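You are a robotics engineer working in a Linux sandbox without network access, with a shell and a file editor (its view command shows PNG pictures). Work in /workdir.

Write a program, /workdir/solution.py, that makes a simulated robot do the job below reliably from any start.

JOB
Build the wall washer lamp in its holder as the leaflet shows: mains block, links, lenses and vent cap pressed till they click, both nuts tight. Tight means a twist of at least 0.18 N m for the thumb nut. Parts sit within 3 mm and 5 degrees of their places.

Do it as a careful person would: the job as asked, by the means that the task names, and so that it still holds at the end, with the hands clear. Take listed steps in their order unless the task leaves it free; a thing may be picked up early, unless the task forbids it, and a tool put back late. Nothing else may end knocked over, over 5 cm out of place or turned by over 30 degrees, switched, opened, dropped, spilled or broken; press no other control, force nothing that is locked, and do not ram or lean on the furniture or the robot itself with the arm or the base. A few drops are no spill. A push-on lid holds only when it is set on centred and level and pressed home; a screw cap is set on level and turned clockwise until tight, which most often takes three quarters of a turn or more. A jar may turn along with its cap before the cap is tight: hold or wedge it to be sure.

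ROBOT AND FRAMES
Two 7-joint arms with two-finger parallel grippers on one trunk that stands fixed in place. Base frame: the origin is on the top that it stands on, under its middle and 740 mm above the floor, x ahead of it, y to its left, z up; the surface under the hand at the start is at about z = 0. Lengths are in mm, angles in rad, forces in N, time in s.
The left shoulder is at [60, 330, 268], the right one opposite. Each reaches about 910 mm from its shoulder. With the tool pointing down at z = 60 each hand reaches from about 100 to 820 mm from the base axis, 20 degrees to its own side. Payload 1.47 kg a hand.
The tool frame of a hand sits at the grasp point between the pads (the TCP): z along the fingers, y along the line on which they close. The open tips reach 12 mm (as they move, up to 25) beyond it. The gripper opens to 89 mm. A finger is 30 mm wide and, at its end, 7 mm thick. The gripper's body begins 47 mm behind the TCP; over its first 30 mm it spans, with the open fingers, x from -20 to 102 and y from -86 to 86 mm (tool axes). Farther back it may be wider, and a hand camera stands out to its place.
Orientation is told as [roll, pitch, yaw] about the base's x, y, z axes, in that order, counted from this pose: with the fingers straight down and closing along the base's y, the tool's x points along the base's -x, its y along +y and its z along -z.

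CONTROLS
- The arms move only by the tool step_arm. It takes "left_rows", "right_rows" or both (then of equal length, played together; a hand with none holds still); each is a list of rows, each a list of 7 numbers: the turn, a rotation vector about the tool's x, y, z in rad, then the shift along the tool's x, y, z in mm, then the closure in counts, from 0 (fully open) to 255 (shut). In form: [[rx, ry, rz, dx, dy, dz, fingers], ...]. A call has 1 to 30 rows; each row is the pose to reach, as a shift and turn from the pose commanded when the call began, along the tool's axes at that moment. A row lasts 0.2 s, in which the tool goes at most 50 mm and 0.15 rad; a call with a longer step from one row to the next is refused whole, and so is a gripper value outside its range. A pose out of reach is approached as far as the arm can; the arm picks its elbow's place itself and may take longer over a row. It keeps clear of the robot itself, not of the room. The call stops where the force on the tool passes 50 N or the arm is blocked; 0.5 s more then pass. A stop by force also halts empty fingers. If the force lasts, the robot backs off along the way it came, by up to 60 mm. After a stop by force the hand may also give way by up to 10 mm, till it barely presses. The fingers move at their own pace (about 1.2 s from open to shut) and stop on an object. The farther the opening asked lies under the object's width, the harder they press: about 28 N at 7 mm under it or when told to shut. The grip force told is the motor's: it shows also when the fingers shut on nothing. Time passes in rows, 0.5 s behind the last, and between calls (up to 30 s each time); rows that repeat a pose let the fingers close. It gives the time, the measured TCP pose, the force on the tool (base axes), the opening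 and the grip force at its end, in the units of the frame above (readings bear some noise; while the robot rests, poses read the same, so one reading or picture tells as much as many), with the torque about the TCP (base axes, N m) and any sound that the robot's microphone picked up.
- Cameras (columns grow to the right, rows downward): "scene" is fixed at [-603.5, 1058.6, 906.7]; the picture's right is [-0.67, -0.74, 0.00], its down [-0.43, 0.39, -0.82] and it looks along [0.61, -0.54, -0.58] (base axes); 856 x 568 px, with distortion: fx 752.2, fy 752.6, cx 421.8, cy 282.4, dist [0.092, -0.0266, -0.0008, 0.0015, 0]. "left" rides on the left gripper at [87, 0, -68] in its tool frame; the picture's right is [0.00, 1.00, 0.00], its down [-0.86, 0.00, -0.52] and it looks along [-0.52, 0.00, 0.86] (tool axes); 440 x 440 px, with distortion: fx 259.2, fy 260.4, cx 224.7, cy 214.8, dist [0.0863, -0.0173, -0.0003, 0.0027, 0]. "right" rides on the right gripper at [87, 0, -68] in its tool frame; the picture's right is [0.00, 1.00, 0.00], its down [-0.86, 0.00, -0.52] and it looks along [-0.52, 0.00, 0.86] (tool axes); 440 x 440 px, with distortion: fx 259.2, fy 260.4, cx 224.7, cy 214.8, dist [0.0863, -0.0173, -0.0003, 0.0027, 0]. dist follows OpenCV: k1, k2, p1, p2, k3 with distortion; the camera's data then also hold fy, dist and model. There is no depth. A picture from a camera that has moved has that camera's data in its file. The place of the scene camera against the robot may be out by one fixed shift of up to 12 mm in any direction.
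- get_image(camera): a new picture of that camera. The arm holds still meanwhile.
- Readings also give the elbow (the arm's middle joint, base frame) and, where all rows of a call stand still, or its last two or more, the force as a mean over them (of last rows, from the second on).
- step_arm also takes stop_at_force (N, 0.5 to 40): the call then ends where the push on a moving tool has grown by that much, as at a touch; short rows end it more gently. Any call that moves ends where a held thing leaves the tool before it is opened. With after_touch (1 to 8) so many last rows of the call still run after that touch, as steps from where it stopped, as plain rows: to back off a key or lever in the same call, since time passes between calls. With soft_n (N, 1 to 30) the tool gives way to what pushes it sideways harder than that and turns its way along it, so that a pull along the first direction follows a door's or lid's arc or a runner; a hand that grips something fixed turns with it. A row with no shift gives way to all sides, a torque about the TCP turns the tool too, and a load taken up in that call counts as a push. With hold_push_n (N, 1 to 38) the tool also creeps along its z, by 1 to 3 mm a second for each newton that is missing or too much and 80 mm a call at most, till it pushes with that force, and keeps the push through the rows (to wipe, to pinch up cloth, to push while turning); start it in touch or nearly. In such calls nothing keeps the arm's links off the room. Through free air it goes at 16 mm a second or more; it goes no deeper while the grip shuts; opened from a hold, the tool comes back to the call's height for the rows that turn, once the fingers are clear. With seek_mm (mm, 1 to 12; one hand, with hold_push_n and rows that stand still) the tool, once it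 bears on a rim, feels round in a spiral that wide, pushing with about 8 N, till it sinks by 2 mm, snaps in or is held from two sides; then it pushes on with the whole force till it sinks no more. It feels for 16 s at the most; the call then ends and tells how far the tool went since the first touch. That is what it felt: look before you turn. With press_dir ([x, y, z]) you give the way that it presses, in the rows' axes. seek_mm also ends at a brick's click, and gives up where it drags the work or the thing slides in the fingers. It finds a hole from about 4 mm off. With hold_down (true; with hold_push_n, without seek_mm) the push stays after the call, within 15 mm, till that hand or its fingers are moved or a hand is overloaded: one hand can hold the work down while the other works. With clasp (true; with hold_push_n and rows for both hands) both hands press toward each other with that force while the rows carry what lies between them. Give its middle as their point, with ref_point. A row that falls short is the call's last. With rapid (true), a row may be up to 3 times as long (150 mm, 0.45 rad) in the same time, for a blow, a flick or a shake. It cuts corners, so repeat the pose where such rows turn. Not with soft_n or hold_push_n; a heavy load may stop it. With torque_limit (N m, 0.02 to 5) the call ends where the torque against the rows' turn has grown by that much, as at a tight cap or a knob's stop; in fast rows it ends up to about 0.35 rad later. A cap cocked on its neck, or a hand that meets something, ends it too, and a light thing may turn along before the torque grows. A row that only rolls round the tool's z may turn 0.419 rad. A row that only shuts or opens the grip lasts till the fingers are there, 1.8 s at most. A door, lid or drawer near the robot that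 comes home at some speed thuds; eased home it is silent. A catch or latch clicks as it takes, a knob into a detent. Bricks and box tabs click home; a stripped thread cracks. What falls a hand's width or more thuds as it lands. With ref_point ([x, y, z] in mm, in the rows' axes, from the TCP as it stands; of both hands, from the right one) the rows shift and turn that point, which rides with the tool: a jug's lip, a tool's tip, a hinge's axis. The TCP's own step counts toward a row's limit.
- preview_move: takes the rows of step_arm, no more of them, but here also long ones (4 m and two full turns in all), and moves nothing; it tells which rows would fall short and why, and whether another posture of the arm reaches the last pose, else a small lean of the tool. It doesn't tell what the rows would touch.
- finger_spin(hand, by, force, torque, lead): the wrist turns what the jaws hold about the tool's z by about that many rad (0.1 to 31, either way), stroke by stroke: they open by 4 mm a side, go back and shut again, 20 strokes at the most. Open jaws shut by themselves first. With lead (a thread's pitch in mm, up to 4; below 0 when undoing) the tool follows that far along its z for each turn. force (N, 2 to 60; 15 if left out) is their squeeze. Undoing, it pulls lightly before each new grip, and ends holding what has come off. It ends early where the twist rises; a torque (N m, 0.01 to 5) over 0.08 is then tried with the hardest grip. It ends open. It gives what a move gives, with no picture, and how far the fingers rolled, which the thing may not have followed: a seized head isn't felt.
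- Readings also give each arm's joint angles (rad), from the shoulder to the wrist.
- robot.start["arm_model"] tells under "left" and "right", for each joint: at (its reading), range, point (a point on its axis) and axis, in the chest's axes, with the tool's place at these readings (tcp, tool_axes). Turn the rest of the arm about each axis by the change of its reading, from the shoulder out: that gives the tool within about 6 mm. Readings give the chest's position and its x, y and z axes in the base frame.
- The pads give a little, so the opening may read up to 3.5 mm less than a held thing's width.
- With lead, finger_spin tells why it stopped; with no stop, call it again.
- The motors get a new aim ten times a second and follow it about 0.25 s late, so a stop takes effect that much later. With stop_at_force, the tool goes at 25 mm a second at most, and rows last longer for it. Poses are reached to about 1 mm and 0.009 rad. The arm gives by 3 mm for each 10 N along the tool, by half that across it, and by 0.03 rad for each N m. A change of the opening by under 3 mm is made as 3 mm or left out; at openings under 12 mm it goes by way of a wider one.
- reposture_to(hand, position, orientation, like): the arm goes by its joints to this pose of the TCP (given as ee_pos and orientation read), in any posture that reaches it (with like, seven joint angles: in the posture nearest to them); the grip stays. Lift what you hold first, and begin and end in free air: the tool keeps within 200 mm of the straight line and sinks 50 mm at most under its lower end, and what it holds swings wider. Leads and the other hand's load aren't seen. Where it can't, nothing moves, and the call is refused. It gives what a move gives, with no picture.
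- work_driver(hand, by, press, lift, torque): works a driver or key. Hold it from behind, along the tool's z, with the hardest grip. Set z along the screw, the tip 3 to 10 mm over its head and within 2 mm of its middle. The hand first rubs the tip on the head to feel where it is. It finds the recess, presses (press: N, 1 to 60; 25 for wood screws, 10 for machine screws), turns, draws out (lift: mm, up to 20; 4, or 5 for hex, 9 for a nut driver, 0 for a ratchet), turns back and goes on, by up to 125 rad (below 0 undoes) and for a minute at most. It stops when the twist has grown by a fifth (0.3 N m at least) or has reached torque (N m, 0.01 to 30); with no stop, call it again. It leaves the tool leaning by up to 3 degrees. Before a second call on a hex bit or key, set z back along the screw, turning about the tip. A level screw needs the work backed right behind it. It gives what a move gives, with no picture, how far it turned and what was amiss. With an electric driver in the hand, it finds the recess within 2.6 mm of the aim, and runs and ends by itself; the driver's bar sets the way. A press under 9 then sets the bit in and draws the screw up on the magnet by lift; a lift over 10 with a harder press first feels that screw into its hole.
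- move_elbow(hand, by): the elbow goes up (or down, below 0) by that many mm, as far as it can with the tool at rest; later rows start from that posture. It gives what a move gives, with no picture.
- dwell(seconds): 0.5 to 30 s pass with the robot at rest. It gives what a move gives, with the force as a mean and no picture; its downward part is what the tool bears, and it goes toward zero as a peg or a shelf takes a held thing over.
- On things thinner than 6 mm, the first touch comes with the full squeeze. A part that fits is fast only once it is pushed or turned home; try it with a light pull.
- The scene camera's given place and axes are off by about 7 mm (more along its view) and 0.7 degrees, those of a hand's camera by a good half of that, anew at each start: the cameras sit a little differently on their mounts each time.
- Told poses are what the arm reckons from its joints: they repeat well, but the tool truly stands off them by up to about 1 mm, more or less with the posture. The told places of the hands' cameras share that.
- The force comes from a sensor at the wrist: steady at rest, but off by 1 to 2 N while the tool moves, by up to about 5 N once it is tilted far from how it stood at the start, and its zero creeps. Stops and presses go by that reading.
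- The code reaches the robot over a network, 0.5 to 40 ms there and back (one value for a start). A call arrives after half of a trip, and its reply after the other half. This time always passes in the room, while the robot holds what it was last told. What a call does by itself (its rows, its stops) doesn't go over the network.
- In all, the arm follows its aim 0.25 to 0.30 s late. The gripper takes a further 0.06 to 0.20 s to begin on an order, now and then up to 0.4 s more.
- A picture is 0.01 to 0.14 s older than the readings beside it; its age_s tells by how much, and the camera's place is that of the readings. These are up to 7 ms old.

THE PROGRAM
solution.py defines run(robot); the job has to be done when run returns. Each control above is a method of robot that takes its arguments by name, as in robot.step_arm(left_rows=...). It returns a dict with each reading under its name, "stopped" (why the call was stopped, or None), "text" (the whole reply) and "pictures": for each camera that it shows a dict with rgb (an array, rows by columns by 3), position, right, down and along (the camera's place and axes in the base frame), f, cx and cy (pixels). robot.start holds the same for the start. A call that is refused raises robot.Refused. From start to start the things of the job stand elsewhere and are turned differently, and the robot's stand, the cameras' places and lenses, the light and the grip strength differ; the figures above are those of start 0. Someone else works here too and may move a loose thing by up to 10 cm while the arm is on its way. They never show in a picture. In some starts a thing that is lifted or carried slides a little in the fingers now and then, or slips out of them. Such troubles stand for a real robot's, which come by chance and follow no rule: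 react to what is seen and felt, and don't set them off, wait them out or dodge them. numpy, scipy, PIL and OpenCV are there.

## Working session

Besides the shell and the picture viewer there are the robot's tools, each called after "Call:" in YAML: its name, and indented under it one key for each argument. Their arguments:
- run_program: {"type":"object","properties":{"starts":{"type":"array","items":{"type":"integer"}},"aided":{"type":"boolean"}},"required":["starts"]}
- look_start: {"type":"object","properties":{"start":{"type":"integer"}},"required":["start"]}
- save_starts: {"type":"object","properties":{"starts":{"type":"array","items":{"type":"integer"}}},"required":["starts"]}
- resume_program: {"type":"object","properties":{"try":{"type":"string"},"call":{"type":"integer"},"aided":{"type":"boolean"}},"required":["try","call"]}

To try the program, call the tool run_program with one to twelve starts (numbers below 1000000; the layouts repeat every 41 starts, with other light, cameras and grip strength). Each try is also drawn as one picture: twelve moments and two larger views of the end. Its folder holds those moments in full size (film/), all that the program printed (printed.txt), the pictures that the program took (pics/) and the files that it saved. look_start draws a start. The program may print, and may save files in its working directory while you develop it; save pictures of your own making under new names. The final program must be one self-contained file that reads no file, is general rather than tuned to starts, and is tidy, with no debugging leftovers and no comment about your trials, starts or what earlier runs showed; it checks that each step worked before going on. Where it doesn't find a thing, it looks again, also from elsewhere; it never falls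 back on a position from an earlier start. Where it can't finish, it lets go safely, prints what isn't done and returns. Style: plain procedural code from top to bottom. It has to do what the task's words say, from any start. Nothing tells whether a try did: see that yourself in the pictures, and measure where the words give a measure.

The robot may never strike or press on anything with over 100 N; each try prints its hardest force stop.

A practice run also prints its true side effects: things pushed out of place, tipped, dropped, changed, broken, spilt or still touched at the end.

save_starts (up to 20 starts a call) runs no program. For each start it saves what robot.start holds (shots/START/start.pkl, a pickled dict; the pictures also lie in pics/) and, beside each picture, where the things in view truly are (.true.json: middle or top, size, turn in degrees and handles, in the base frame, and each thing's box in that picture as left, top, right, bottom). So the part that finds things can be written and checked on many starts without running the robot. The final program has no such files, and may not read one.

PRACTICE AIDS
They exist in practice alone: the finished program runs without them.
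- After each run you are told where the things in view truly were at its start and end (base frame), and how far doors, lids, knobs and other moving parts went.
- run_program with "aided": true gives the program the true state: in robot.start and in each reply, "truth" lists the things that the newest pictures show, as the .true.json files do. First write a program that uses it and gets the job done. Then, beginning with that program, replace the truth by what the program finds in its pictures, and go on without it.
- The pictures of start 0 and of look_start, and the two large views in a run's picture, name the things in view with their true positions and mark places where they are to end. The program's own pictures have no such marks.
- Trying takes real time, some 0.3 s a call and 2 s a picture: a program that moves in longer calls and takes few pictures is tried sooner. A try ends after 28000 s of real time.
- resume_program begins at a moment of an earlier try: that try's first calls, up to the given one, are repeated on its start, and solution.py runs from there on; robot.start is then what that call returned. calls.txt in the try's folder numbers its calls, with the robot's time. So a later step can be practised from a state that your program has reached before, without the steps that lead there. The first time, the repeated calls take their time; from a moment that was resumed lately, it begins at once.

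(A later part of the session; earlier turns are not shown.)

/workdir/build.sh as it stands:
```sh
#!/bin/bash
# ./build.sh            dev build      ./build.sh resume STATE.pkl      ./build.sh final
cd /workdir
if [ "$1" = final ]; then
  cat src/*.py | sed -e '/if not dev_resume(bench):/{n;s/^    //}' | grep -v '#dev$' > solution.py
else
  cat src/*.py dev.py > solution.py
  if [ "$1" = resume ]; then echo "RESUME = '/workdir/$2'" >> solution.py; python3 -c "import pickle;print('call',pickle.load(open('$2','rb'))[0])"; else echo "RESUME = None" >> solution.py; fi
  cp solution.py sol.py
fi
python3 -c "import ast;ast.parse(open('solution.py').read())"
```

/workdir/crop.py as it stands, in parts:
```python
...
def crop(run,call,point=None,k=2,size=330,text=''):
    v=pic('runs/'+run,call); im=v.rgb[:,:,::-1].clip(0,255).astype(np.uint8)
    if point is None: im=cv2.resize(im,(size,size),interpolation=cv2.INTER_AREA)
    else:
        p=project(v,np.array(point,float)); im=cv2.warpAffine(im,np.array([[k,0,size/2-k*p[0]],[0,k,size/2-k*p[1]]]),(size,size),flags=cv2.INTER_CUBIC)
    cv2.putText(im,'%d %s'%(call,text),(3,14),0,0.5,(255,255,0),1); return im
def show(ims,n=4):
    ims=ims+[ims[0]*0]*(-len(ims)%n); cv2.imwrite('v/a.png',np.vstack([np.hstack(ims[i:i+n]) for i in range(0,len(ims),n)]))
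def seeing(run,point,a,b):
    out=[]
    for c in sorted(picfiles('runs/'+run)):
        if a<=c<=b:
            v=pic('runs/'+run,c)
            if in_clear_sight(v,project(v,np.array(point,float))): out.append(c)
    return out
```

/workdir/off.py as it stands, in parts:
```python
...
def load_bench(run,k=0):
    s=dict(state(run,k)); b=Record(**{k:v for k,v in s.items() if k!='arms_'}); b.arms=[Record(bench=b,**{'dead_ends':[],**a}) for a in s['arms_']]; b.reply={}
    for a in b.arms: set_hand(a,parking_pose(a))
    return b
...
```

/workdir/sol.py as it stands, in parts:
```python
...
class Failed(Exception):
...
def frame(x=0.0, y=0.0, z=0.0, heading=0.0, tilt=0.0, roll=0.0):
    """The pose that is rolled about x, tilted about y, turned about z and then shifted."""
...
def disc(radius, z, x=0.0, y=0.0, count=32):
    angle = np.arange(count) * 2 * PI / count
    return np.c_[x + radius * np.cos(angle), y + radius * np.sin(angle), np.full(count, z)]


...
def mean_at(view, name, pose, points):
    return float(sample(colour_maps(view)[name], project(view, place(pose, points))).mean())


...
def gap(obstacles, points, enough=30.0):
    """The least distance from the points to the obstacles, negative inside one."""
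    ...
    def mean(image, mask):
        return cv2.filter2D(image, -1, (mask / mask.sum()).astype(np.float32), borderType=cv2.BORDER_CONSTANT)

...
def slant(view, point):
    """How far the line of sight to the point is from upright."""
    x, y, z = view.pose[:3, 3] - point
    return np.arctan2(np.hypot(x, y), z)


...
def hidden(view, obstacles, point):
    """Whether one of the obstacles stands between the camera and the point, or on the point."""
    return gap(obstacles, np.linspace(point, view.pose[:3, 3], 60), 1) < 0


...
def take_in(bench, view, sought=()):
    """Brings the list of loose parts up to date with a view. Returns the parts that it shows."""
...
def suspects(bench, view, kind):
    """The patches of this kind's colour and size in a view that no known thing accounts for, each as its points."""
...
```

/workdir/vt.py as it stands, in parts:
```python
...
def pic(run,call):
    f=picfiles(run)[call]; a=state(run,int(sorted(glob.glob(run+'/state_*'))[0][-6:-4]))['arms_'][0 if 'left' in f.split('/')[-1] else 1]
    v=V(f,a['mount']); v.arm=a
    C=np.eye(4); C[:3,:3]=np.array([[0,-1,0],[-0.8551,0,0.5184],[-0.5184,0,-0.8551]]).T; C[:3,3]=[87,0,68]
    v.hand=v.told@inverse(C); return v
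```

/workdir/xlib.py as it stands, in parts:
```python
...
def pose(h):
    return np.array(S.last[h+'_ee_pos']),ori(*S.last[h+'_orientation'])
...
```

```bash
cd /workdir && cat src/1_base.py && sed -n 1,300p src/2_vision.py
```

```text
"""Builds the wall washer lamp in its holder, in the order of the leaflet.

The hand cameras survey the bench and are calibrated on the coloured dots of
the lamp's base. Each part is then measured from close by, picked up, set on
its seat by touch, pressed or screwed home, and checked.

Poses are 4 x 4 matrices in the base frame (mm, rad). A part's frame lies at
the middle of its underside, with x along the lamp once it is built in. A
hand's frame lies at the TCP, with z up the wrist and x toward the camera. The
lamp's frame lies on the bench under the green dot, with x toward the blue dot.
"""
from functools import lru_cache
from itertools import chain, islice, product
from types import SimpleNamespace as Record

import cv2
import numpy as np
from scipy import ndimage
from scipy.optimize import least_squares
from scipy.spatial.transform import Rotation

PI = np.pi


class Failed(Exception):
    """A step did not work."""


# ---------------------------------------------------------------- geometry

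def wrap(angle):
    return (angle + PI) % (2 * PI) - PI


def frame(x=0.0, y=0.0, z=0.0, heading=0.0, tilt=0.0, roll=0.0):
    """The pose that is rolled about x, tilted about y, turned about z and then shifted."""
    (ch, ct, cr), (sh, st, sr) = np.cos([heading, tilt, roll]), np.sin([heading, tilt, roll])
    return np.array([[ch * ct, ch * st * sr - sh * cr, ch * st * cr + sh * sr, x],
                     [sh * ct, sh * st * sr + ch * cr, sh * st * cr - ch * sr, y],
                     [-st, ct * sr, ct * cr, z],
                     [0, 0, 0, 1]])


def inverse(pose):
    return np.linalg.inv(pose)


def place(pose, points):
    return np.asarray(points, float) @ pose[:3, :3].T + pose[:3, 3]


def heading_of(pose):
    return np.arctan2(pose[1, 0], pose[0, 0])


def tilt_of(pose):
    return -np.arcsin(np.clip(pose[2, 0], -1, 1))


def lean_of(pose):
    return np.arccos(np.clip(pose[2, 2], -1, 1))


def shifted(pose, x=0.0, y=0.0, z=0.0):
    return frame(x, y, z) @ pose


def distance(a, b):
    return np.linalg.norm(a[:2, 3] - b[:2, 3])


def disc(radius, z, x=0.0, y=0.0, count=32):
    angle = np.arange(count) * 2 * PI / count
    return np.c_[x + radius * np.cos(angle), y + radius * np.sin(angle), np.full(count, z)]


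def oblong(length, width, z, x=0.0, y=0.0):
    return np.array([[1, 1, 0], [-1, 1, 0], [-1, -1, 0], [1, -1, 0]]) * [length / 2, width / 2, 0] + [x, y, z]


def prism(outline, *levels):
    """A convex body from (size ..., z) levels of a disc or an oblong."""
    return np.vstack([outline(*level) for level in levels])


# ---------------------------------------------------------------- the lamp and its parts

PLATE, STUD_TOP, LAMP_MIDDLE = 24.0, 83.0, -43.0
DOTS = {"red": -62.0, "green": 0.0, "blue": 62.0}
STUDS = (-191.0, 105.0)
WINDOWS = [x - LAMP_MIDDLE for x in DOTS.values()]


def shape(colour, bodies, marks=(), under=(), turns=1, tipped=()):
    """Convex bodies, outlines on the top and on the underside, how many turns about z look alike
    (0: all), and the tilts and rolls in degrees at which the shape can rest besides upright."""
    points = np.vstack(bodies)
    rests = [frame(0, 0, 0, 0, *np.radians(angles)) for angles in tipped]
    rests = [shifted(rest, *-place(rest, points).mean(0)[:2], -place(rest, points)[:, 2].min()) for rest in rests]
    return Record(colour=colour, bodies=bodies, marks=[*marks, *(mark[::-1] for mark in under)], turns=turns, points=points,
                  rests=[frame()] + rests, height=points[:, 2].max(), radius=np.hypot(*points[:, :2].T).max())


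BOX_RESTS, ROUND_RESTS = [(0, 180), (0, 90), (-90, 0)], [(180, 0), (90, 0)]


def module_shape(colour):
    holes = [[disc(2.4, z, -18, 15), disc(2.4, z, 18, -15)] for z in (9, 0)]
    return shape(colour, [prism(oblong, (50, 42, 0), (50, 42, 9)), prism(disc, (10, 9), (10, 12), (8, 14))],
                 [disc(5.5, 14)] + holes[0], holes[1], 2, BOX_RESTS)


SHAPES = {
    "driver": shape("pale", [prism(oblong, (41, 40, 0, -4), (41, 40, 20.5, -4), (38, 37, 22, -4)),
                             prism(oblong, (8, 40, 0, 20.5), (8, 40, 9, 20.5))],
                    [oblong(6, 12, 9, 21)], [], 1, BOX_RESTS + [(0, -90)]),
    "mains block": shape("orange", [prism(oblong, (16, 36, 0), (16, 36, 17), (14, 34, 18))],
                         [disc(3, 18, 0, y) for y in (-11, 0, 11)], [disc(2.4, 0, 0, y) for y in (-11, 11)], 2, BOX_RESTS),
    "red module": module_shape("red"),
    "green module": module_shape("green"),
    "blue module": module_shape("blue"),
    "link": shape("yellow", [prism(oblong, (20, 16, 0), (20, 16, 13.2), (18.4, 14.4, 14))],
                  [oblong(4, 9, 14)], [oblong(4, 9, 0)], 2, BOX_RESTS),
    "reflector": shape("dark", [prism(disc, (19, 0), (19, 19.5), (18.5, 20))], [disc(16, 20)], [disc(11.7, 0)], 0, ROUND_RESTS),
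    "lens": shape("pale", [prism(disc, (19, 4), (19, 12)), prism(disc, (14.5, 0), (14.5, 4)),
                           prism(disc, (13, 12), (9, 14.4), (3, 16))], [], [], 0, ROUND_RESTS),
    "nut": shape("pale", [prism(disc, (12.7, 6), (12.7, 18)), prism(disc, (8, 0), (8, 6))],
                 [disc(4.1, 18)], [disc(8, 0)], 0, ROUND_RESTS + [(52, 0)]),
    "vent cap": shape("pale", [prism(disc, (11, 0), (11, 13), (8, 16))], [], [disc(5.6, 0)], 0, ROUND_RESTS),
    "cover": shape("plain", [prism(oblong, (320.5, 58, 0), (320.5, 58, 41.4)), prism(disc, (5, 41.4, -90), (5, 50.5, -90))],
                   [disc(15.4, 41.4, x) for x in WINDOWS] + [disc(4.2, 41.4, x) for x in (-148, 148)]),
    "pins": shape(None, [disc(1.8, 7, 0, y) for y in (-11, 11)]),
    "dot": shape(None, [disc(7.7, 0)]),
    "post": shape(None, [prism(oblong, (10, 16, 0), (10, 16, 9))]),
    "stud": shape(None, [disc(4, 0)]),
    "spigot": shape(None, [disc(5, 0)], [disc(2.45, 0)]),
}


# ---------------------------------------------------------------- pictures

def make_view(picture, mount):
    """A picture with its camera, whose told place is corrected by the mount's shift and turn."""
    told = np.eye(4)
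    told[:3] = np.column_stack([picture[key] for key in ("right", "down", "along", "position")])
    view = Record(rgb=np.asarray(picture["rgb"], np.float32), told=told, colours=None,
                  focal=np.array([picture["f"], picture.get("fy", picture["f"])]),
                  centre=np.array([picture["cx"], picture["cy"]]),
                  dist=np.array(picture.get("dist", np.zeros(5)), float))
    view.pose = told @ frame(*mount)
    return view


def project(view, points):
    local = (np.asarray(points, float) - view.pose[:3, 3]) @ view.pose[:3, :3]
    depth = np.maximum(local[..., 2], 1e-3)
    x, y = np.clip(local[..., 0] / depth, -1.3, 1.3), np.clip(local[..., 1] / depth, -1.3, 1.3)
    k1, k2, p1, p2, k3 = view.dist
    r2 = x * x + y * y
    gain = 1 + r2 * (k1 + r2 * (k2 + r2 * k3))
    bent = np.stack([x * gain + 2 * p1 * x * y + p2 * (r2 + 2 * x * x),
                     y * gain + p1 * (r2 + 2 * y * y) + 2 * p2 * x * y], -1)
    return bent * view.focal + view.centre


def on_level(view, points, z):
    """Where the camera's lines of sight through the points meet the level z."""
    eye = view.pose[:3, 3]
    return eye + (points - eye) * ((z - eye[2]) / (points[..., 2] - eye[2]))[..., None]


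def sample(image, pixels):
    pixels = np.asarray(pixels, np.float32)
    grid = pixels if pixels.ndim == 3 else pixels[None]
    values = cv2.remap(image, grid[..., 0], grid[..., 1], cv2.INTER_LINEAR, borderMode=cv2.BORDER_REPLICATE)
    return values if pixels.ndim == 3 else values[0]


def in_picture(view, pixels, margin=2):
    return ((pixels >= margin) & (pixels <= np.array(view.rgb.shape[1::-1]) - 1 - margin)).all(-1)


def clear_of_gripper(x, y):
    """Whether a line of sight misses the lower edge and corners of the picture, which the gripper takes up."""
    return y < np.where(abs(x) > 0.36, 0.19, 0.68)


def in_clear_sight(view, pixels):
    return in_picture(view, pixels) & clear_of_gripper(*np.moveaxis((pixels - view.centre) / view.focal, -1, 0))


def ramp(value, low, high):
    return np.clip((value - low) / (high - low), 0, 1)


def colour_maps(view):
    """For each colour name, how much each pixel has that colour (0 to 1)."""
    if view.colours is None:
        hue, saturation, value = cv2.split(cv2.cvtColor(cv2.GaussianBlur(view.rgb, (0, 0), 0.7), cv2.COLOR_RGB2HSV))
        greenish = (abs(hue - 160) < 25) & (saturation > 0.3) & (value > 20)
        mat = [np.median(channel[greenish]) if greenish.mean() > 0.02 else usual
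               for channel, usual in ((hue, 160), (saturation, 0.6), (value, 80))]

        def band(low, high):
            off = abs((hue - (low + high) / 2 + 180) % 360 - 180) - (high - low) / 2
            return ramp(off, 3, -3) * ramp(saturation, 0.25, 0.4) * ramp(value, 12, 28)

        grey = ramp(saturation / mat[1], 0.62, 0.42)
        view.colours = {
            "red": band(-25, 10), "orange": band(11, 33), "yellow": band(34, 70), "blue": band(200, 245),
            "green": band(95, mat[0] - 15) * ramp(value / mat[2], 0.4, 0.7),
            "mat": ramp(abs(hue - mat[0]), 22, 14) * (1 - grey),
            "dark": np.maximum(grey, ramp(value / mat[2], 0.55, 0.35)),
            "plain": grey, "pale": grey * ramp(value / mat[2], 0.55, 0.95), "value": value / mat[2], "saturation": saturation}
    return view.colours


def level_grid(centre, half, step, z):
    """Points of the level z around a centre; columns run along x, rows along y."""
    ticks = np.arange(-int(half / step), int(half / step) + 1) * step
    x, y = np.meshgrid(centre[0] + ticks, centre[1] + ticks)
    return np.dstack([x, y, np.full(x.shape, z)])


def fill_hull(image, points, value=1):
    hull = cv2.convexHull(np.round(np.asarray(points) * 16).astype(np.int32))
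    cv2.fillConvexPoly(image, hull, value, shift=4)


# ---------------------------------------------------------------- fitting shapes to pictures

def along_outline(view, corners, spacing=1.5):
    """Points along a closed outline, about a spacing apart in the picture, with their normals there."""
    pixels = project(view, corners)
    sides = np.roll(pixels, -1, 0) - pixels
    lengths = np.maximum(np.linalg.norm(sides, axis=1), 1e-6)
    ends = np.cumsum(lengths)
    count = int(np.clip(ends[-1] / spacing, 8, 260))
    at = (np.arange(count) + 0.5) * ends[-1] / count
    side = np.searchsorted(ends, at)
    part = 1 - (ends[side] - at) / lengths[side]
    points = corners[side] + (np.roll(corners, -1, 0) - corners)[side] * part[:, None]
    return points, sides[side][:, ::-1] * [1, -1] / lengths[side][:, None]


def marks_in_sight(view, form, pose):
    marks = [place(pose, mark) for mark in form.marks]
    ways = [(view.pose[:3, 3] - mark[0], np.cross(mark[1] - mark[0], mark[2] - mark[1])) for mark in marks]
    return [mark for mark, (sight, outward) in zip(marks, ways)
            if sight @ outward > 0.3 * np.linalg.norm(sight) * np.linalg.norm(outward)]


def model_edges(view, form, pose):
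    """The edges that a shape shows in a view: points in its own frame, normals, and which are marks."""
    bodies = [place(pose, body) for body in form.bodies]
    pixels = [project(view, body).astype(np.float32) for body in bodies]
    edges = []
    for body, own in zip(bodies, pixels):
        points, normals = along_outline(view, body[cv2.convexHull(own, returnPoints=False)[:, 0]])
        free = np.ones(len(points), bool)
        for other in pixels:
            if other is not own:
                hull = cv2.convexHull(other)
                free &= [cv2.pointPolygonTest(hull, tuple(pixel), True) < -0.2 for pixel in project(view, points)]
        edges.append((points[free], normals[free], np.zeros(free.sum(), bool)))
    for mark in marks_in_sight(view, form, pose):
        points, normals = along_outline(view, mark, 1.0)
        edges.append((points, normals, np.ones(len(points), bool)))
    points, normals, marks = (np.concatenate(column) for column in zip(*edges))
    seen = in_picture(view, project(view, points), 4)
    return place(inverse(pose), points[seen]), normals[seen], marks[seen]


def edge_offsets(view, pixels, normals, reach):
    """How far along each normal the nearest strong edge lies, and how distinct it is (0 to 1)."""
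    steps = np.arange(-reach - 1, reach + 1.01, 0.5)
    line = pixels[:, None] + normals[:, None] * steps[:, None]
    side = (normals[:, ::-1] * [1, -1])[:, None]
    profile = sum(sample(view.rgb, line + side * k) for k in (-1, 0, 1)) / 3
    slope = np.linalg.norm(profile[:, 2:] - profile[:, :-2], axis=2)
    before, middle, after = slope[:, :-2], slope[:, 1:-1], slope[:, 2:]
    peak = (middle >= before) & (middle > after)
    merit = peak * np.sqrt(middle) * np.exp(-0.6 * (steps[2:-2] / reach) ** 2)
    best = np.arange(len(pixels)), merit.argmax(1)
    bend = np.minimum(before[best] - 2 * middle[best] + after[best], -1e-3)
    offsets = steps[2:-2][best[1]] + np.clip(0.25 * (before[best] - after[best]) / bend, -0.5, 0.5)
    level = np.linalg.norm(profile[:, 2:-2][best], axis=1)
    return offsets, peak[best] * ramp(middle[best] / (level + 70), 0.025, 0.075)


def fit_edges(view, form, pose, free, reaches=(4, 3, 2, 1.5, 1.5)):
    """Moves a pose along the free ones of (x, y, z, heading) till the shape's edges meet the picture's, whose
    outline may be swollen or shrunk by glare. Returns the pose and the shares of outline and marks that are met."""
    units = np.diag([1, 1, 1, 0.02])[list(free)]
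    outline = marks = 0.0
    for reach in reaches:
        points, normals, is_mark = model_edges(view, form, pose)
        if len(points) < 8:
            return pose, 0.0, 0.0
        pivot = frame(*place(pose, [0, 0, form.height / 2]))
        local = inverse(pivot) @ pose
        pixels = project(view, place(pose, points))
        offsets, distinct = edge_offsets(view, pixels, normals, reach)
        slopes = np.column_stack([((project(view, place(pivot @ frame(*unit) @ local, points)) - pixels)
                                   * normals).sum(1) for unit in units])
        step, glare = np.zeros(len(units)), 0.0
        for width in (reach, reach / 2, reach / 3, reach / 3):
            weights = distinct / (1 + ((offsets - glare * ~is_mark - slopes @ step) / width) ** 2) ** 2
            step = np.linalg.solve(slopes.T * weights @ slopes + 0.2 * np.eye(len(units)),
                                   slopes.T * weights @ (offsets - glare * ~is_mark))
            glare = np.clip((weights * ~is_mark) @ (offsets - slopes @ step) / (weights @ ~is_mark + 2), -0.8, 0.8)
        pose = pivot @ frame(*(step @ units)) @ local
        met = distinct * ramp(abs(offsets - glare * ~is_mark - slopes @ step), 1.4, 0.7)
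        outline = met[~is_mark].mean() if (~is_mark).any() else met.mean()
        marks = met[is_mark].mean() if is_mark.any() else outline
    return pose, outline, marks


def pixel_size(view, point):
    return np.linalg.norm(point - view.pose[:3, 3]) / view.focal[0]


def colour_matches(view, form, guess, reach, headings):
    """For each heading, the pose near the guess at which the shape covers most of its colour and is
    rimmed by least of it: a list of (merit, pose)."""
    step = max(0.7, 0.8 * pixel_size(view, guess[:3, 3]), form.radius / 90)
    middle = place(guess, [0, 0, form.height / 2])
    rim = int(round(max(4 / step, 3)))
    half = int((form.radius * 1.25 + form.height) / step) + rim
    grid = level_grid(middle, reach + half * step, step, middle[2])
    pixels = project(view, grid)
    colour = sample(colour_maps(view)[form.colour], pixels) * in_picture(view, pixels, 0)
    matches = []
    for heading in headings:
        pose = frame(*middle, heading) @ frame(*-middle) @ guess
        inside = np.zeros((2 * half + 1,) * 2, np.uint8)
        for body in form.bodies:
            fill_hull(inside, (on_level(view, place(pose, body), middle[2]) - middle)[:, :2] / step + half)
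        around = cv2.dilate(inside, cv2.getStructuringElement(cv2.MORPH_ELLIPSE, (2 * rim + 1,) * 2)) - inside
        for mark in marks_in_sight(view, form, pose):
            fill_hull(inside, (on_level(view, mark, middle[2]) - middle)[:, :2] / step + half, 0)
        kernel = (inside / inside.sum() - 0.7 * around / max(around.sum(), 1)).astype(np.float32)
        response = cv2.matchTemplate(colour.astype(np.float32), kernel, cv2.TM_CCORR)
        _, merit, _, (column, row) = cv2.minMaxLoc(response)
        matches.append((merit, shifted(pose, *(grid[row + half, column + half] - middle))))
    return matches


def mean_at(view, name, pose, points):
    return float(sample(colour_maps(view)[name], project(view, place(pose, points))).mean())


def shade(view, pose, inner, outer, name="value"):
    """How a colour map at the inner points of a part compares with that at the outer ones."""
    return mean_at(view, name, pose, inner) / max(mean_at(view, name, pose, outer), 0.01)


def likeness(view, kind, pose):
    """Whether an upright part shows what tells this kind, so turned, from things of its size and colour (0 to 1)."""
    if kind == "driver":
        pad = sample(view.rgb, project(view, place(pose, oblong(1, 5, 9, 22)))).mean(0)
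        return ramp((pad[0] - pad[2]) / (pad.max() + 20), -0.05, 0.15)
    if kind == "link":
        return ramp(shade(view, pose, oblong(0.5, 5, 14), oblong(12, 5, 14)), 0.95, 0.7)
    if kind == "nut":
        return ramp(shade(view, pose, disc(1.5, 18), disc(8, 18)), 0.95, 0.7)
    if kind == "vent cap":
        return ramp(shade(view, pose, disc(1.5, 16), disc(7.5, 16)), 0.7, 0.95)
    if kind == "lens":
        return ramp(mean_at(view, "value", pose, np.vstack([disc(4, 15), disc(16, 12)])), 1.3, 1.8)
    if kind == "reflector":
        return ramp(mean_at(view, "value", pose, disc(17.8, 20)), 1.5, 1.1)
    if kind.endswith("module"):
        return ramp(mean_at(view, "plain", pose, disc(7.8, 14)), 0.05, 0.4)
    return 1.0


def shows_top(view, kind, pose):
    """Whether, seen from close by, a part in this upright pose shows its top and not its underside (0 to 1)."""
    if kind == "mains block":
        return ramp(mean_at(view, "pale", pose, np.vstack([disc(1.8, 18, 0, y, 8) for y in (-11, 0, 11)])), 0.1, 0.4)
    if kind == "link":
        strips, rim = (np.vstack([oblong(length, width, 14) for length in (12, 13, 14)]) for width in (7, 13.2))
        return ramp(shade(view, pose, strips, rim, "saturation"), 0.98, 0.93)
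    if kind == "reflector":
        return ramp(shade(view, pose, disc(15.5, 20), disc(11, 20)), 0.7, 1.4)
    if kind == "lens":
        return ramp(shade(view, pose, np.vstack([disc(8, 15), disc(11, 13)]), disc(16.5, 12)), 0.985, 0.955)
    if kind == "nut":
        return ramp(mean_at(view, "plain", pose, disc(6.2, 18)), 0.3, 0.7)
    return likeness(view, kind, pose)


def locate(view, kind, guess, reach, headings=None):
    """Looks for a part that rests as in the guess, within reach of it. Returns (merit from 0 to 1, pose)."""
    form = SHAPES[kind]
    turns = form.turns if abs(guess[2, 2]) > 0.999 else 1
    if headings is None:
        headings = np.arange(0, 2 * PI / turns - 1e-6, min(PI / 18, 6 / form.radius)) if turns else np.zeros(1)
    matches = colour_matches(view, form, guess, reach, headings)
    best, tried = (0.0, guess), []
    for index in np.argsort([-merit for merit, _ in matches]):
        cover, pose = matches[index]
        turn = headings[index] * turns
        if cover < 0.2 or any(abs(wrap(turn - other)) < 0.8 * turns for other in tried):
            continue
        tried.append(turn)
        pose, outline, marks = fit_edges(view, form, pose, (0, 1, 3) if turns else (0, 1))
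        merit = ramp(cover, 0.1, 0.7) * (marks + (0.4 if form.colour == "dark" else 0.7) * (outline - marks))
        merit *= 0.5 + 0.5 * likeness(view, kind, pose) if guess[2, 2] > 0.999 else 1
        if merit > best[0]:
            best = merit, pose
    return best


def identify(view, kind, point, reach, expected=None):
    """Looks for a part that may rest on any face, favouring the pose that is expected. Returns (merit, pose)."""
    form, fits = SHAPES[kind], []
    guesses = [(frame(*point) @ rest, None, 1.0) for rest in form.rests]
    for guess, headings, favour in guesses + [(expected, np.linspace(-0.3, 0.3, 5), 1.12)] * (expected is not None):
        merit, pose = locate(view, kind, guess, reach, headings)
        if pose[2, 2] > 0.999:
            merit *= 0.6 + 0.4 * shows_top(view, kind, pose)
        elif pose[2, 2] < -0.999:
            merit *= 1 - 0.4 * shows_top(view, kind, pose @ frame(0, 0, form.height, roll=PI))
        else:
            merit *= 0.9
        fits.append((merit * favour, merit, pose))
    note("identify", kind, [(round(np.degrees(lean_of(pose))), merit) for _, merit, pose in fits])  #dev
    return max(fits, key=lambda fit: fit[0])[1:]
```

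```bash
cd /workdir && cat ed.py off.py crop.py t20.py vt.py dsum.py summ.py track.py
```

```text
def sub(f,a,b,n=1):
    f='src/'+[x for x in __import__('os').listdir('src') if x.startswith(str(f))][0]
    s=open(f).read(); assert s.count(a)>=1,(f,a); open(f,'w').write(s.replace(a,b) if n==0 else s.replace(a,b,n))
def redef(f,name,new):
    import re
    f='src/'+[x for x in __import__('os').listdir('src') if x.startswith(str(f))][0]
    s=open(f).read(); a=s.index('\ndef %s('%name)+1
    m=re.search(r'\n\n\n',s[a:]); b=a+m.start()+1 if m else len(s)
    new=new.strip('\n')
    open(f,'w').write(s[:a]+new+'\n'+s[b:] if new else s[:a]+s[b+2:] if m else s[:a-2])
from vt import *
def load_bench(run,k=0):
    s=dict(state(run,k)); b=Record(**{k:v for k,v in s.items() if k!='arms_'}); b.arms=[Record(bench=b,**{'dead_ends':[],**a}) for a in s['arms_']]; b.reply={}
    for a in b.arms: set_hand(a,parking_pose(a))
    return b
def set_hand(a,pose):
    r=a.bench.reply; r[a.name+'_ee_pos']=pose[:3,3]; r[a.name+'_orientation']=angles_of(pose@frame(heading=PI))[::-1]; r[a.name+'_grip_width']=88.8
from vt import *
def crop(run,call,point=None,k=2,size=330,text=''):
    v=pic('runs/'+run,call); im=v.rgb[:,:,::-1].clip(0,255).astype(np.uint8)
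    if point is None: im=cv2.resize(im,(size,size),interpolation=cv2.INTER_AREA)
    else:
        p=project(v,np.array(point,float)); im=cv2.warpAffine(im,np.array([[k,0,size/2-k*p[0]],[0,k,size/2-k*p[1]]]),(size,size),flags=cv2.INTER_CUBIC)
    cv2.putText(im,'%d %s'%(call,text),(3,14),0,0.5,(255,255,0),1); return im
def show(ims,n=4):
    ims=ims+[ims[0]*0]*(-len(ims)%n); cv2.imwrite('v/a.png',np.vstack([np.hstack(ims[i:i+n]) for i in range(0,len(ims),n)]))
def seeing(run,point,a,b):
    out=[]
    for c in sorted(picfiles('runs/'+run)):
        if a<=c<=b:
            v=pic('runs/'+run,c)
            if in_clear_sight(v,project(v,np.array(point,float))): out.append(c)
    return out
from off import *
os.chdir('/workdir')
import re
sol.note=lambda *a:None
def test(run):
    P=picfiles(run); cps={int(l.split()[3]):int(l.split()[0]) for l in open(run+'/log.txt') if ' checkpoint ' in l}
    out=[]
    for f in sorted(glob.glob(run+'/change_*.png'))[:3]:
        c=int(f.split('_')[-1][:-4]); k=max(k for k,v in cps.items() if v<c); b=load_bench(run,k)
        A,B=pic(run,cps[k]),pic(run,c)
        os.chdir('v'); DEV.calls=len(glob.glob('change_*')); p=(changes_on_lamp(b,A,B)+[None])[0]; os.chdir('..')
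        print(run,c,None if p is None else (place(inverse(b.lamp),p.mean(0)).round(),len(p)))
for f in glob.glob('v/change_*'): os.remove(f)
for run in ('runs/031_start35','runs/030_start17','runs/030_start34','runs/031_start10'): test(run)
from sol import *
import sol,geo,glob,json,time
from mont import mont
np.set_printoptions(precision=2,suppress=True,linewidth=160)
def V(f,mount=np.zeros(6)): return make_view(geo.load(f),mount)
def overlay(view,form,pose,size=300,text='',pad=1.5):
    pts,n,m=model_edges(view,form,pose); px=project(view,place(pose,pts))
    c=project(view,place(pose,[0,0,form.height/2])); r=max(np.abs(px-c).max()*pad,14) if len(px) else 40; k=size/(2*r)
    M=np.array([[k,0,size/2-k*c[0]],[0,k,size/2-k*c[1]]])
    im=cv2.warpAffine(view.rgb[:,:,::-1].clip(0,255).astype(np.uint8),M,(size,size),flags=cv2.INTER_CUBIC)
    for p in (px-c)*k+size/2: cv2.circle(im,(int(p[0]*16),int(p[1]*16)),12,(255,0,255),-1,cv2.LINE_AA,4)
    cv2.putText(im,text,(3,size-6),0,0.45,(255,255,0),1)
    return im
import pickle,re
def state(run,k=0):
    c,s=pickle.load(open('%s/state_%02d.pkl'%(run,k),'rb')); return s
def picfiles(run):
    cs=[int(l.split()[0]) for l in open(run+'/calls.txt') if 'get_image' in l]
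    fs=sorted((f for f in glob.glob(run+'/pics/*.png') if not f.split('/')[-1].startswith('000_')),key=lambda f:int(f.split('/')[-1].split('_')[0]))
    return dict(zip(cs[::-1],fs[::-1]))
def pic(run,call):
    f=picfiles(run)[call]; a=state(run,int(sorted(glob.glob(run+'/state_*'))[0][-6:-4]))['arms_'][0 if 'left' in f.split('/')[-1] else 1]
    v=V(f,a['mount']); v.arm=a
    C=np.eye(4); C[:3,:3]=np.array([[0,-1,0],[-0.8551,0,0.5184],[-0.5184,0,-0.8551]]).T; C[:3,3]=[87,0,68]
    v.hand=v.told@inverse(C); return v
# drop episodes: python3 dsum.py 032 [v]
import sys,glob,re
for d in sorted(glob.glob('runs/%s*'%sys.argv[1])):
    L=open(d+'/log.txt').read().splitlines(); print('##',d[5:],'built',sum(' check ' in l for l in L),L[-1]); on=False; out=[]
    def flush():
        global out
        if out:
            o=[]
            for w in out:
                if o and o[-1][0]==w: o[-1][1]+=1
                else: o.append([w,1])
            print('  ',' > '.join(w+('*%d'%n if n>1 else '') for w,n in o)[:int(sys.argv[2]) if len(sys.argv)>2 else 420])
        out=[]
    for l in L:
        w=l.split(); t=re.sub(r' +',' ',' '.join(w[2:])); t=re.sub(r'(\d)\.\d*',r'\1',t)
        if len(w)<3: print(l); continue
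        if w[2]=='DELIBERATE' or (w[2]=='DROP' and not on): on=True; out.append(w[0]+' '+t[:60].replace('DELIBERATE ',''))
        elif w[2]=='check': 
            if on: out.append('OK %s'%w[0]+(' SLIP' if 'SLIP' in l else ''))
            flush(); on=False
        elif w[2]=='TROUBLE' and 'left the fingers' not in l: out.append('!'+t[8:52].replace('the ',''))
        elif w[2]=='!!' and 'torque' not in l and 'left the tool' not in l and 'thud' not in l: out.append(w[0]+' !!'+t[14:110])
        elif on and w[2]=='stray': out.append(t.split('|')[0].replace(' ]',']').replace('[ ','['))
        elif on and w[2]=='pinch': out.append('pinch '+' '.join(t.split()[-3:]))
        elif on and w[2] in('turn','relay','search','undo'): out.append(w[2])
        elif on and w[2]=='slide': out.append('slide')
        elif 'Traceback' in l or 'Error' in l: out.append(l)
    flush()
# short summary of runs: python3 summ.py 019
import sys,glob,re
for d in sorted(sum((glob.glob('runs/%s*'%a) for a in sys.argv[1:]),[])):
    try: L=open(d+'/log.txt').read().splitlines()
    except OSError: print(d,'no log'); continue
    n=sum(' check ' in l for l in L); pokes=[]; 
    for l in L:
        w=l.split()
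        if len(w)>3 and w[2]=='poke':
            if w[3]=='0' and w[4]=='4': pokes.append(0)
            if pokes: pokes[-1]=int(w[3])
    print('##',d[5:],'built',n,'relays',sum(' relay ' in l for l in L),'pokes',','.join(map(str,pokes)),L[-1])
    last=None;kind=''
    for l in L:
        if '== plan' in l or ' relay ' in l: kind=' '.join(l.split()[3:6])[:26]
        if re.search('TROUBLE|DROP|SLIP|!!|Error|Traceback',l) and 'torque' not in l:
            k=re.sub(r'^\d+ \d+ ','',l)[:60]
            if k!=last: print('  ',re.sub(r' +',' ',l)[:170],'<%s>'%kind)
            last=k
import ast,sys
last=None
for l in open('runs/%s/truth.txt'%sys.argv[1]):
    c,T=ast.literal_eval(l)
    for t in T:
        if sys.argv[2] in t['name']:
            k=(round(t['centre'][0]),round(t['centre'][1]),round(t['centre'][2]),t['yaw'],t['tilt'])
            if k!=last and (len(sys.argv)<4 or int(sys.argv[3])<=c<=int(sys.argv[4])): print(c,k,end='; ')
            last=k
print()
```

```bash
cd /workdir && python3 dsum.py 033 300 | tail -30; grep -n "search" runs/033_start30/log.txt | tail -8; python3 track.py 033_start30 cap | tail -c 400
```

```text
   !right hand has no free way
   865 lamp lens [-16 -34 75] > search > OK 911
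   934 lamp lens [82 54 76] > stray lens [53 71 11] 1129 22  > pinch 0 38 37 > turn > !lens lies otherwise than it seemed > turn > !go None [ 28 -42 0] > turn > OK 1087
   1338 DROP nut [ 464 -257 105] 16 stopped in row 4 (left hand): th > search*7 > turn > slide > OK 1535
## 033_start28 built 18 1572 2511 end real 1454
   98 row driver [-270 170 71 ] > search*3 > relay > !no room for fingers at driver > relay > stray driver [-188 -40 29] 459 145  > pinch 15 19 0 > search > slide > OK 264
   315 lamp mains block [-160 -10 87 ] > stray mains block [-185 -19 35] 1274 40  > pinch 0 35 15 > relay > OK 412
   477 row green module [-174 173 57 ] > search > turn*2 > OK 571
   !link has been moved > 653 lamp link [-127 28 63] > search > !link is not where it was > search > OK 707
   815 lamp link [61 44 61 ] > search > relay > turn > OK 917
   983 lamp reflector [28 58 62] > stray reflector [79 1 43] 519 74  > pinch -0 15 0 > stray reflector [90 -6 43] 90 19  > pinch -0 7 0 > stray reflector [104 20 33] 461 66  > pinch -0 23 0 > stray reflector [81 -5 43] 338 78  > pinch 0 19 0 > stray reflector [83 -5 43] 260 69  > pinch 0 17 0 > stray r
   1169 row reflector [ 163 -121 57 ] > search > OK 1222
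   1247 lamp lens [-48 7 80] > search > slide > OK 1306
## 033_start29 built 18 1445 2404 end real 1394
   305 lamp blue module [-81 -21 56 ] > stray blue module [-75 -76 11] 1898 145  > pinch -0 48 41 > OK 371
   443 lamp link [-60 17 64 ] > stray link [-201 -38 31] 183 126  > pinch 0 14 0 > stray link [-193 -39 31] 320 97  > pinch 0 24 0 > stray link [-197 -38 31] 283 123  > pinch 14 12 0 > stray link [-194 -38 31] 323 115  > pinch -0 24 0 > stray link [-194 -38 31] 359 101  > pinch -0 26 0 > stray link [-1
   !link is not where it was
   794 lamp reflector [ 11 -41 62] > search > turn*2 > OK 901
   929 lamp lens [ 5 42 77] > stray lens [20 68 11] 1050 24  > pinch 0 39 38 > OK 982
   1185 lamp nut [-165 25 94] > stray nut [-159 17 75] 1496 194  > pinch 0 33 25 > OK 1253 SLIP
   1302 row nut [199 47 69] > search > OK 1359
   1383 lamp vent cap [-119 23 94] > stray vent cap [-115 25 75] 874 198 > pinch -0 29 22 > OK 1439
## 033_start30 built 17 1869 2966 end real 1675
   121 lamp driver [-129 12 56] > stray driver [-117 57 13] 1851 16  > pinch 1 65 62 > stray driver [-118 57 11] 1866 16  > pinch 2 66 61 > relay > !driver has been moved > !driver is not where it was > search > OK 254
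   399 row green module [-300 238 72 ] > search > relay > OK 468
   579 lamp link [-40 11 64] > stray link [3 66 11] 415 108  > pinch -0 19 13 > OK 636
   !link lies otherwise than it seemed > 753 lamp link [57 52 63] > stray link [60 61 11] 456 84  > pinch 0 27 20 > OK 821
   884 lamp reflector [ 7 8 64] > search > turn > OK 953
   1129 row lens [351 82 61] > search > OK 1179
   1473 lamp vent cap [-43 41 89 ] > stray vent cap [178 -63 11] 121 115 > pinch -0 10 0 > stray vent cap [177 -63 11] 99 123 > pinch -0 8 0 > stray vent cap [178 -63 11] 110 110 > pinch -0 9 0 > stray vent cap [178 -63 11] 110 112 > pinch 0 9 0 > stray vent cap [178 -63 11] 109 111 > pinch 0 9 0 > str
483:1827 2910 search vent cap 0 1 ()
484:1832 2917 search vent cap 0 1 ()
485:1837 2923 search vent cap 0 1 ()
486:1840 2928 search vent cap 0 1 ()
487:1845 2934 search vent cap 0 1 ()
488:1848 2939 search vent cap 0 1 ()
490:1856 2949 search vent cap 0 1 ()
492:1864 2959 search vent cap 0 1 ()
191 (220, -231, 8, -42.0, 0); 1457 (273, -246, 8, -88.0, 0); 1689 (524, -19, 8, -91.0, 180); 
```

```bash
cd /workdir && ./build.sh && cat > t21.py <<'E'
from off import *
from crop import *
sol.note=lambda *a:None
run='runs/033_start30'; b=load_bench(run,17); P=np.array([524,-19,8.])
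cs=seeing('033_start30',P,1473,1870); print(cs)
for t in b.tall[9:]: print(t.centre,t.half)
for c in cs[:14]:
    v=pic(run,c); s=suspects(b,v,'vent cap')
    print(c,[p.mean(0).round() for p in s],hidden(v,b.tall,P),gap(b.tall,P[None]),mean_at(v,'pale',frame(*P),disc(8,0)), slant(v,P))
show([crop('033_start30',c,P,3) for c in cs[:8]])
E
python3 t21.py
```

```text
[1617, 1624, 1637, 1642, 1678, 1683, 1699, 1747, 1756, 1772, 1777, 1822]
[ 685.35 -561.54   65.  ] [120.  94.  65.]
[691.94  12.46  73.56] [100. 216. 190.]
1617 [array([524., -18.,   8.])] False 22.702866188720037 1.0 0.3801058778308614
1624 [array([525., -18.,   8.])] False 22.702866188720037 1.0 0.36510018165025815
1637 [array([524., -19.,   8.])] False 22.702866188720037 1.0 0.29895324417016345
1642 [array([525., -18.,   8.])] False 22.702866188720037 1.0 0.2862262563681007
1678 [array([524., -21.,   8.])] False 22.702866188720037 0.9845963716506958 0.576124818136133
1683 [array([524., -17.,   8.])] False 22.702866188720037 1.0 0.7752279603861009
1699 [array([524., -17.,   8.])] False 22.702866188720037 0.9984382390975952 0.5002893576059028
1747 [array([525., -19.,   8.])] False 22.702866188720037 1.0 0.5722512448339919
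1756 [array([525., -18.,   8.])] False 22.702866188720037 1.0 0.544585051106464
1772 [array([525., -20.,   8.])] False 22.702866188720037 1.0 0.31643261735776357
1777 [array([524., -17.,   8.])] False 22.702866188720037 1.0 0.24023202440564567
1822 [array([524., -21.,   8.])] False 22.702866188720037 0.9644829034805298 0.6803483079466506
```

View /workdir/v/a.png

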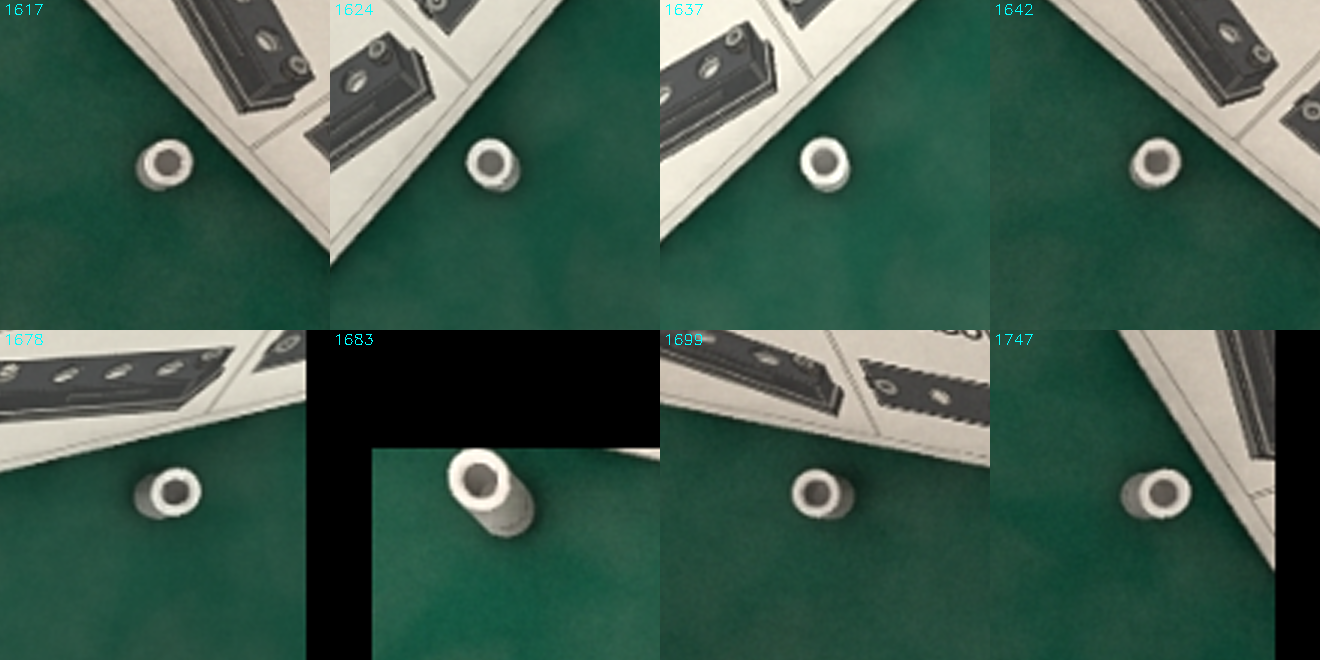

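```bash
cd /workdir && awk '$1>=1600 && $1<=1790' runs/033_start30/log.txt | cut -c1-200 | head -50
```

```text
1604 2522 pinch [178.57 -64.74  26.8 ] 0.00 -0.04 10.87 0.00
1610 2535 straighten left [-1.78 -0.62  0.46  2.23  0.26  1.48 -0.28]
1617 2543 search vent cap 0 1 ()
1624 2556 search vent cap 0 1 ()
1627 2560 search vent cap 0 1 ()
1632 2570 search vent cap 0 1 ()
1637 2580 search vent cap 0 1 ()
1642 2592 search vent cap 0 1 ()
1647 2603 search vent cap 0 1 ()
1653 2615 search vent cap 0 1 ()
1656 2619 search vent cap 0 1 ()
1661 2629 search vent cap 0 1 ()
1664 2632 search vent cap 0 1 ()
1670 2645 search vent cap 0 1 ()
1675 2654 search vent cap 0 1 ()
1678 2658 search vent cap 0 1 ()
1683 2666 search vent cap 0 1 ()
1689 2677 search vent cap 0 1 ()
1696 2693 search vent cap 0 1 ()
1699 2699 search vent cap 0 1 ()
1704 2707 search vent cap 0 1 ()
1709 2714 search vent cap 0 1 ()
1714 2721 search vent cap 0 1 ()
1717 2726 search vent cap 0 1 ()
1722 2733 search vent cap 0 1 ()
1725 2738 search vent cap 0 1 ()
1727 2742 straighten right [-2.17 -0.78  0.68  2.22  0.46  1.57 -0.49]
1732 2746 search vent cap 0 1 ()
1735 2751 search vent cap 0 1 ()
1737 2755 straighten left [-0.52 -0.62 -0.46  2.24 -0.26  1.48  0.27]
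1743 2760 search vent cap 0 1 ()
1747 2769 search vent cap 0 1 ()
1750 2779 straighten right [-0.28 -0.7  -0.6   2.22 -0.37  1.53  0.4 ]
1756 2787 search vent cap 0 1 ()
1759 2790 search vent cap 0 1 ()
1764 2800 search vent cap 0 1 ()
1769 2810 search vent cap 0 1 ()
1772 2813 search vent cap 0 1 ()
1777 2823 search vent cap 0 1 ()
1780 2827 search vent cap 0 1 ()
1786 2837 search vent cap 0 1 ()
```

```bash
cd /workdir && cat > t21.py <<'E'
from off import *
from crop import *
sol.note=lambda *a:None
run='runs/033_start30'; b=load_bench(run,17); P=np.array([524,-19,8.])
print([(p.kind,p.pose[:2,3].round(),round(p.merit,2)) for p in b.loose])
v=pic(run,1617); take_in(b,v); print([(p.kind,p.pose[:2,3].round(),round(p.merit,2)) for p in b.loose]); print(suspects(b,v,'vent cap'))
E
python3 t21.py
```

```text
[('vent cap', array([ 220., -231.]), np.float64(0.97))]
[('vent cap', array([ 220., -231.]), np.float64(0.97)), ('nut', array([522., -19.]), np.float64(0.62))]
[]
```

```bash
cd /workdir && grep -E "identify|looked" runs/033_start22/log.txt | tail -8 | cut -c1-220; echo; for r in runs/02[2-9]* runs/030*; do [ -f $r/log.txt ] && echo -n "$(basename $r):$(grep -cE 'has been moved|not where it was' $r/log.txt)/$(grep -c DROP $r/log.txt) "; done; echo; grep -hE "TROUBLE.*(has been moved|not where it was)" runs/02[2-9]*/log.txt runs/030*/log.txt | cut -d' ' -f4- | sort | uniq -c
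```

```text
1354 1919 identify lens ((0 0.42) (180 0.70) (90 0.25))
1354 1919 looked lens [ 388.29 -155.65] (([ 388.75 -155.82] 180.00 0.70 | off [-0.3  0.8  0. ] turn 0 tilt 0 SLIP)) (0.70)
1358 1927 identify lens ((0 1.00) (180 0.60) (90 0.19) (180 0.60))
1358 1927 looked lens [ 388.75 -155.82] (([ 388.15 -155.74] 0.00 1.00 | off [0.9 0.7 0. ] turn 0 tilt 0)) (1.00)
1364 1935 identify lens ((0 0.42) (180 0.71) (90 0.24))
1364 1935 looked lens [ 388.15 -155.74] (([ 388.73 -155.43] 180.00 0.71 | off [-0.3  0.4  0. ] turn 0 tilt 0 SLIP)) (0.71)
1368 1943 identify lens ((0 1.00) (180 0.60) (90 0.19) (180 0.60))
1368 1943 looked lens [ 388.73 -155.43] (([ 387.75 -155.52] 0.00 1.00 | off [1.2 0.5 0. ] turn 0 tilt 0)) (1.00)

022_start0:2/0 022_start1:0/0 022_start10:0/0 022_start11:14/0 022_start12:0/0 022_start2:0/0 022_start4:0/0 022_start5:2/0 022_start6:0/0 022_start7:0/1 022_start8:0/0 022_start9:2/0 023_start10:0/0 024_start10:0/0 025_start1:0/2 025_start10:0/0 025_start11:0/0 025_start13:0/1 025_start15:0/0 025_start18:0/1 025_start2:1/0 025_start24:2/0 025_start27:0/0 025_start4:0/0 025_start6:2/0 025_start9:0/0 026_start10:0/0 027_start1:0/1 027_start10:6/3 027_start13:0/2 027_start15:1/0 027_start23:2/0 027_start27:0/0 027_start32:0/0 027_start34:0/0 027_start35:1/0 027_start37:0/0 027_start4:0/0 027_start6:1/0 028_start4:0/0 029_start10:0/0 029_start17:0/0 029_start19:0/0 029_start31:0/0 029_start32:0/0 029_start34:0/0 029_start35:0/0 029_start4:0/0 030_start10:0/0 030_start17:0/1 030_start19:0/0 030_start31:0/0 030_start32:0/0 030_start34:0/2 030_start35:0/0 030_start4:0/0 
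      3 the blue module has been moved
      2 the blue module is not where it was
     15 the cover is not where it was
      1 the driver has been moved
      1 the driver is not where it was
      1 the lens has been moved
      1 the lens is not where it was
      2 the link has been moved
      4 the link is not where it was
      1 the red module has been moved
      5 the red module is not where it was
```

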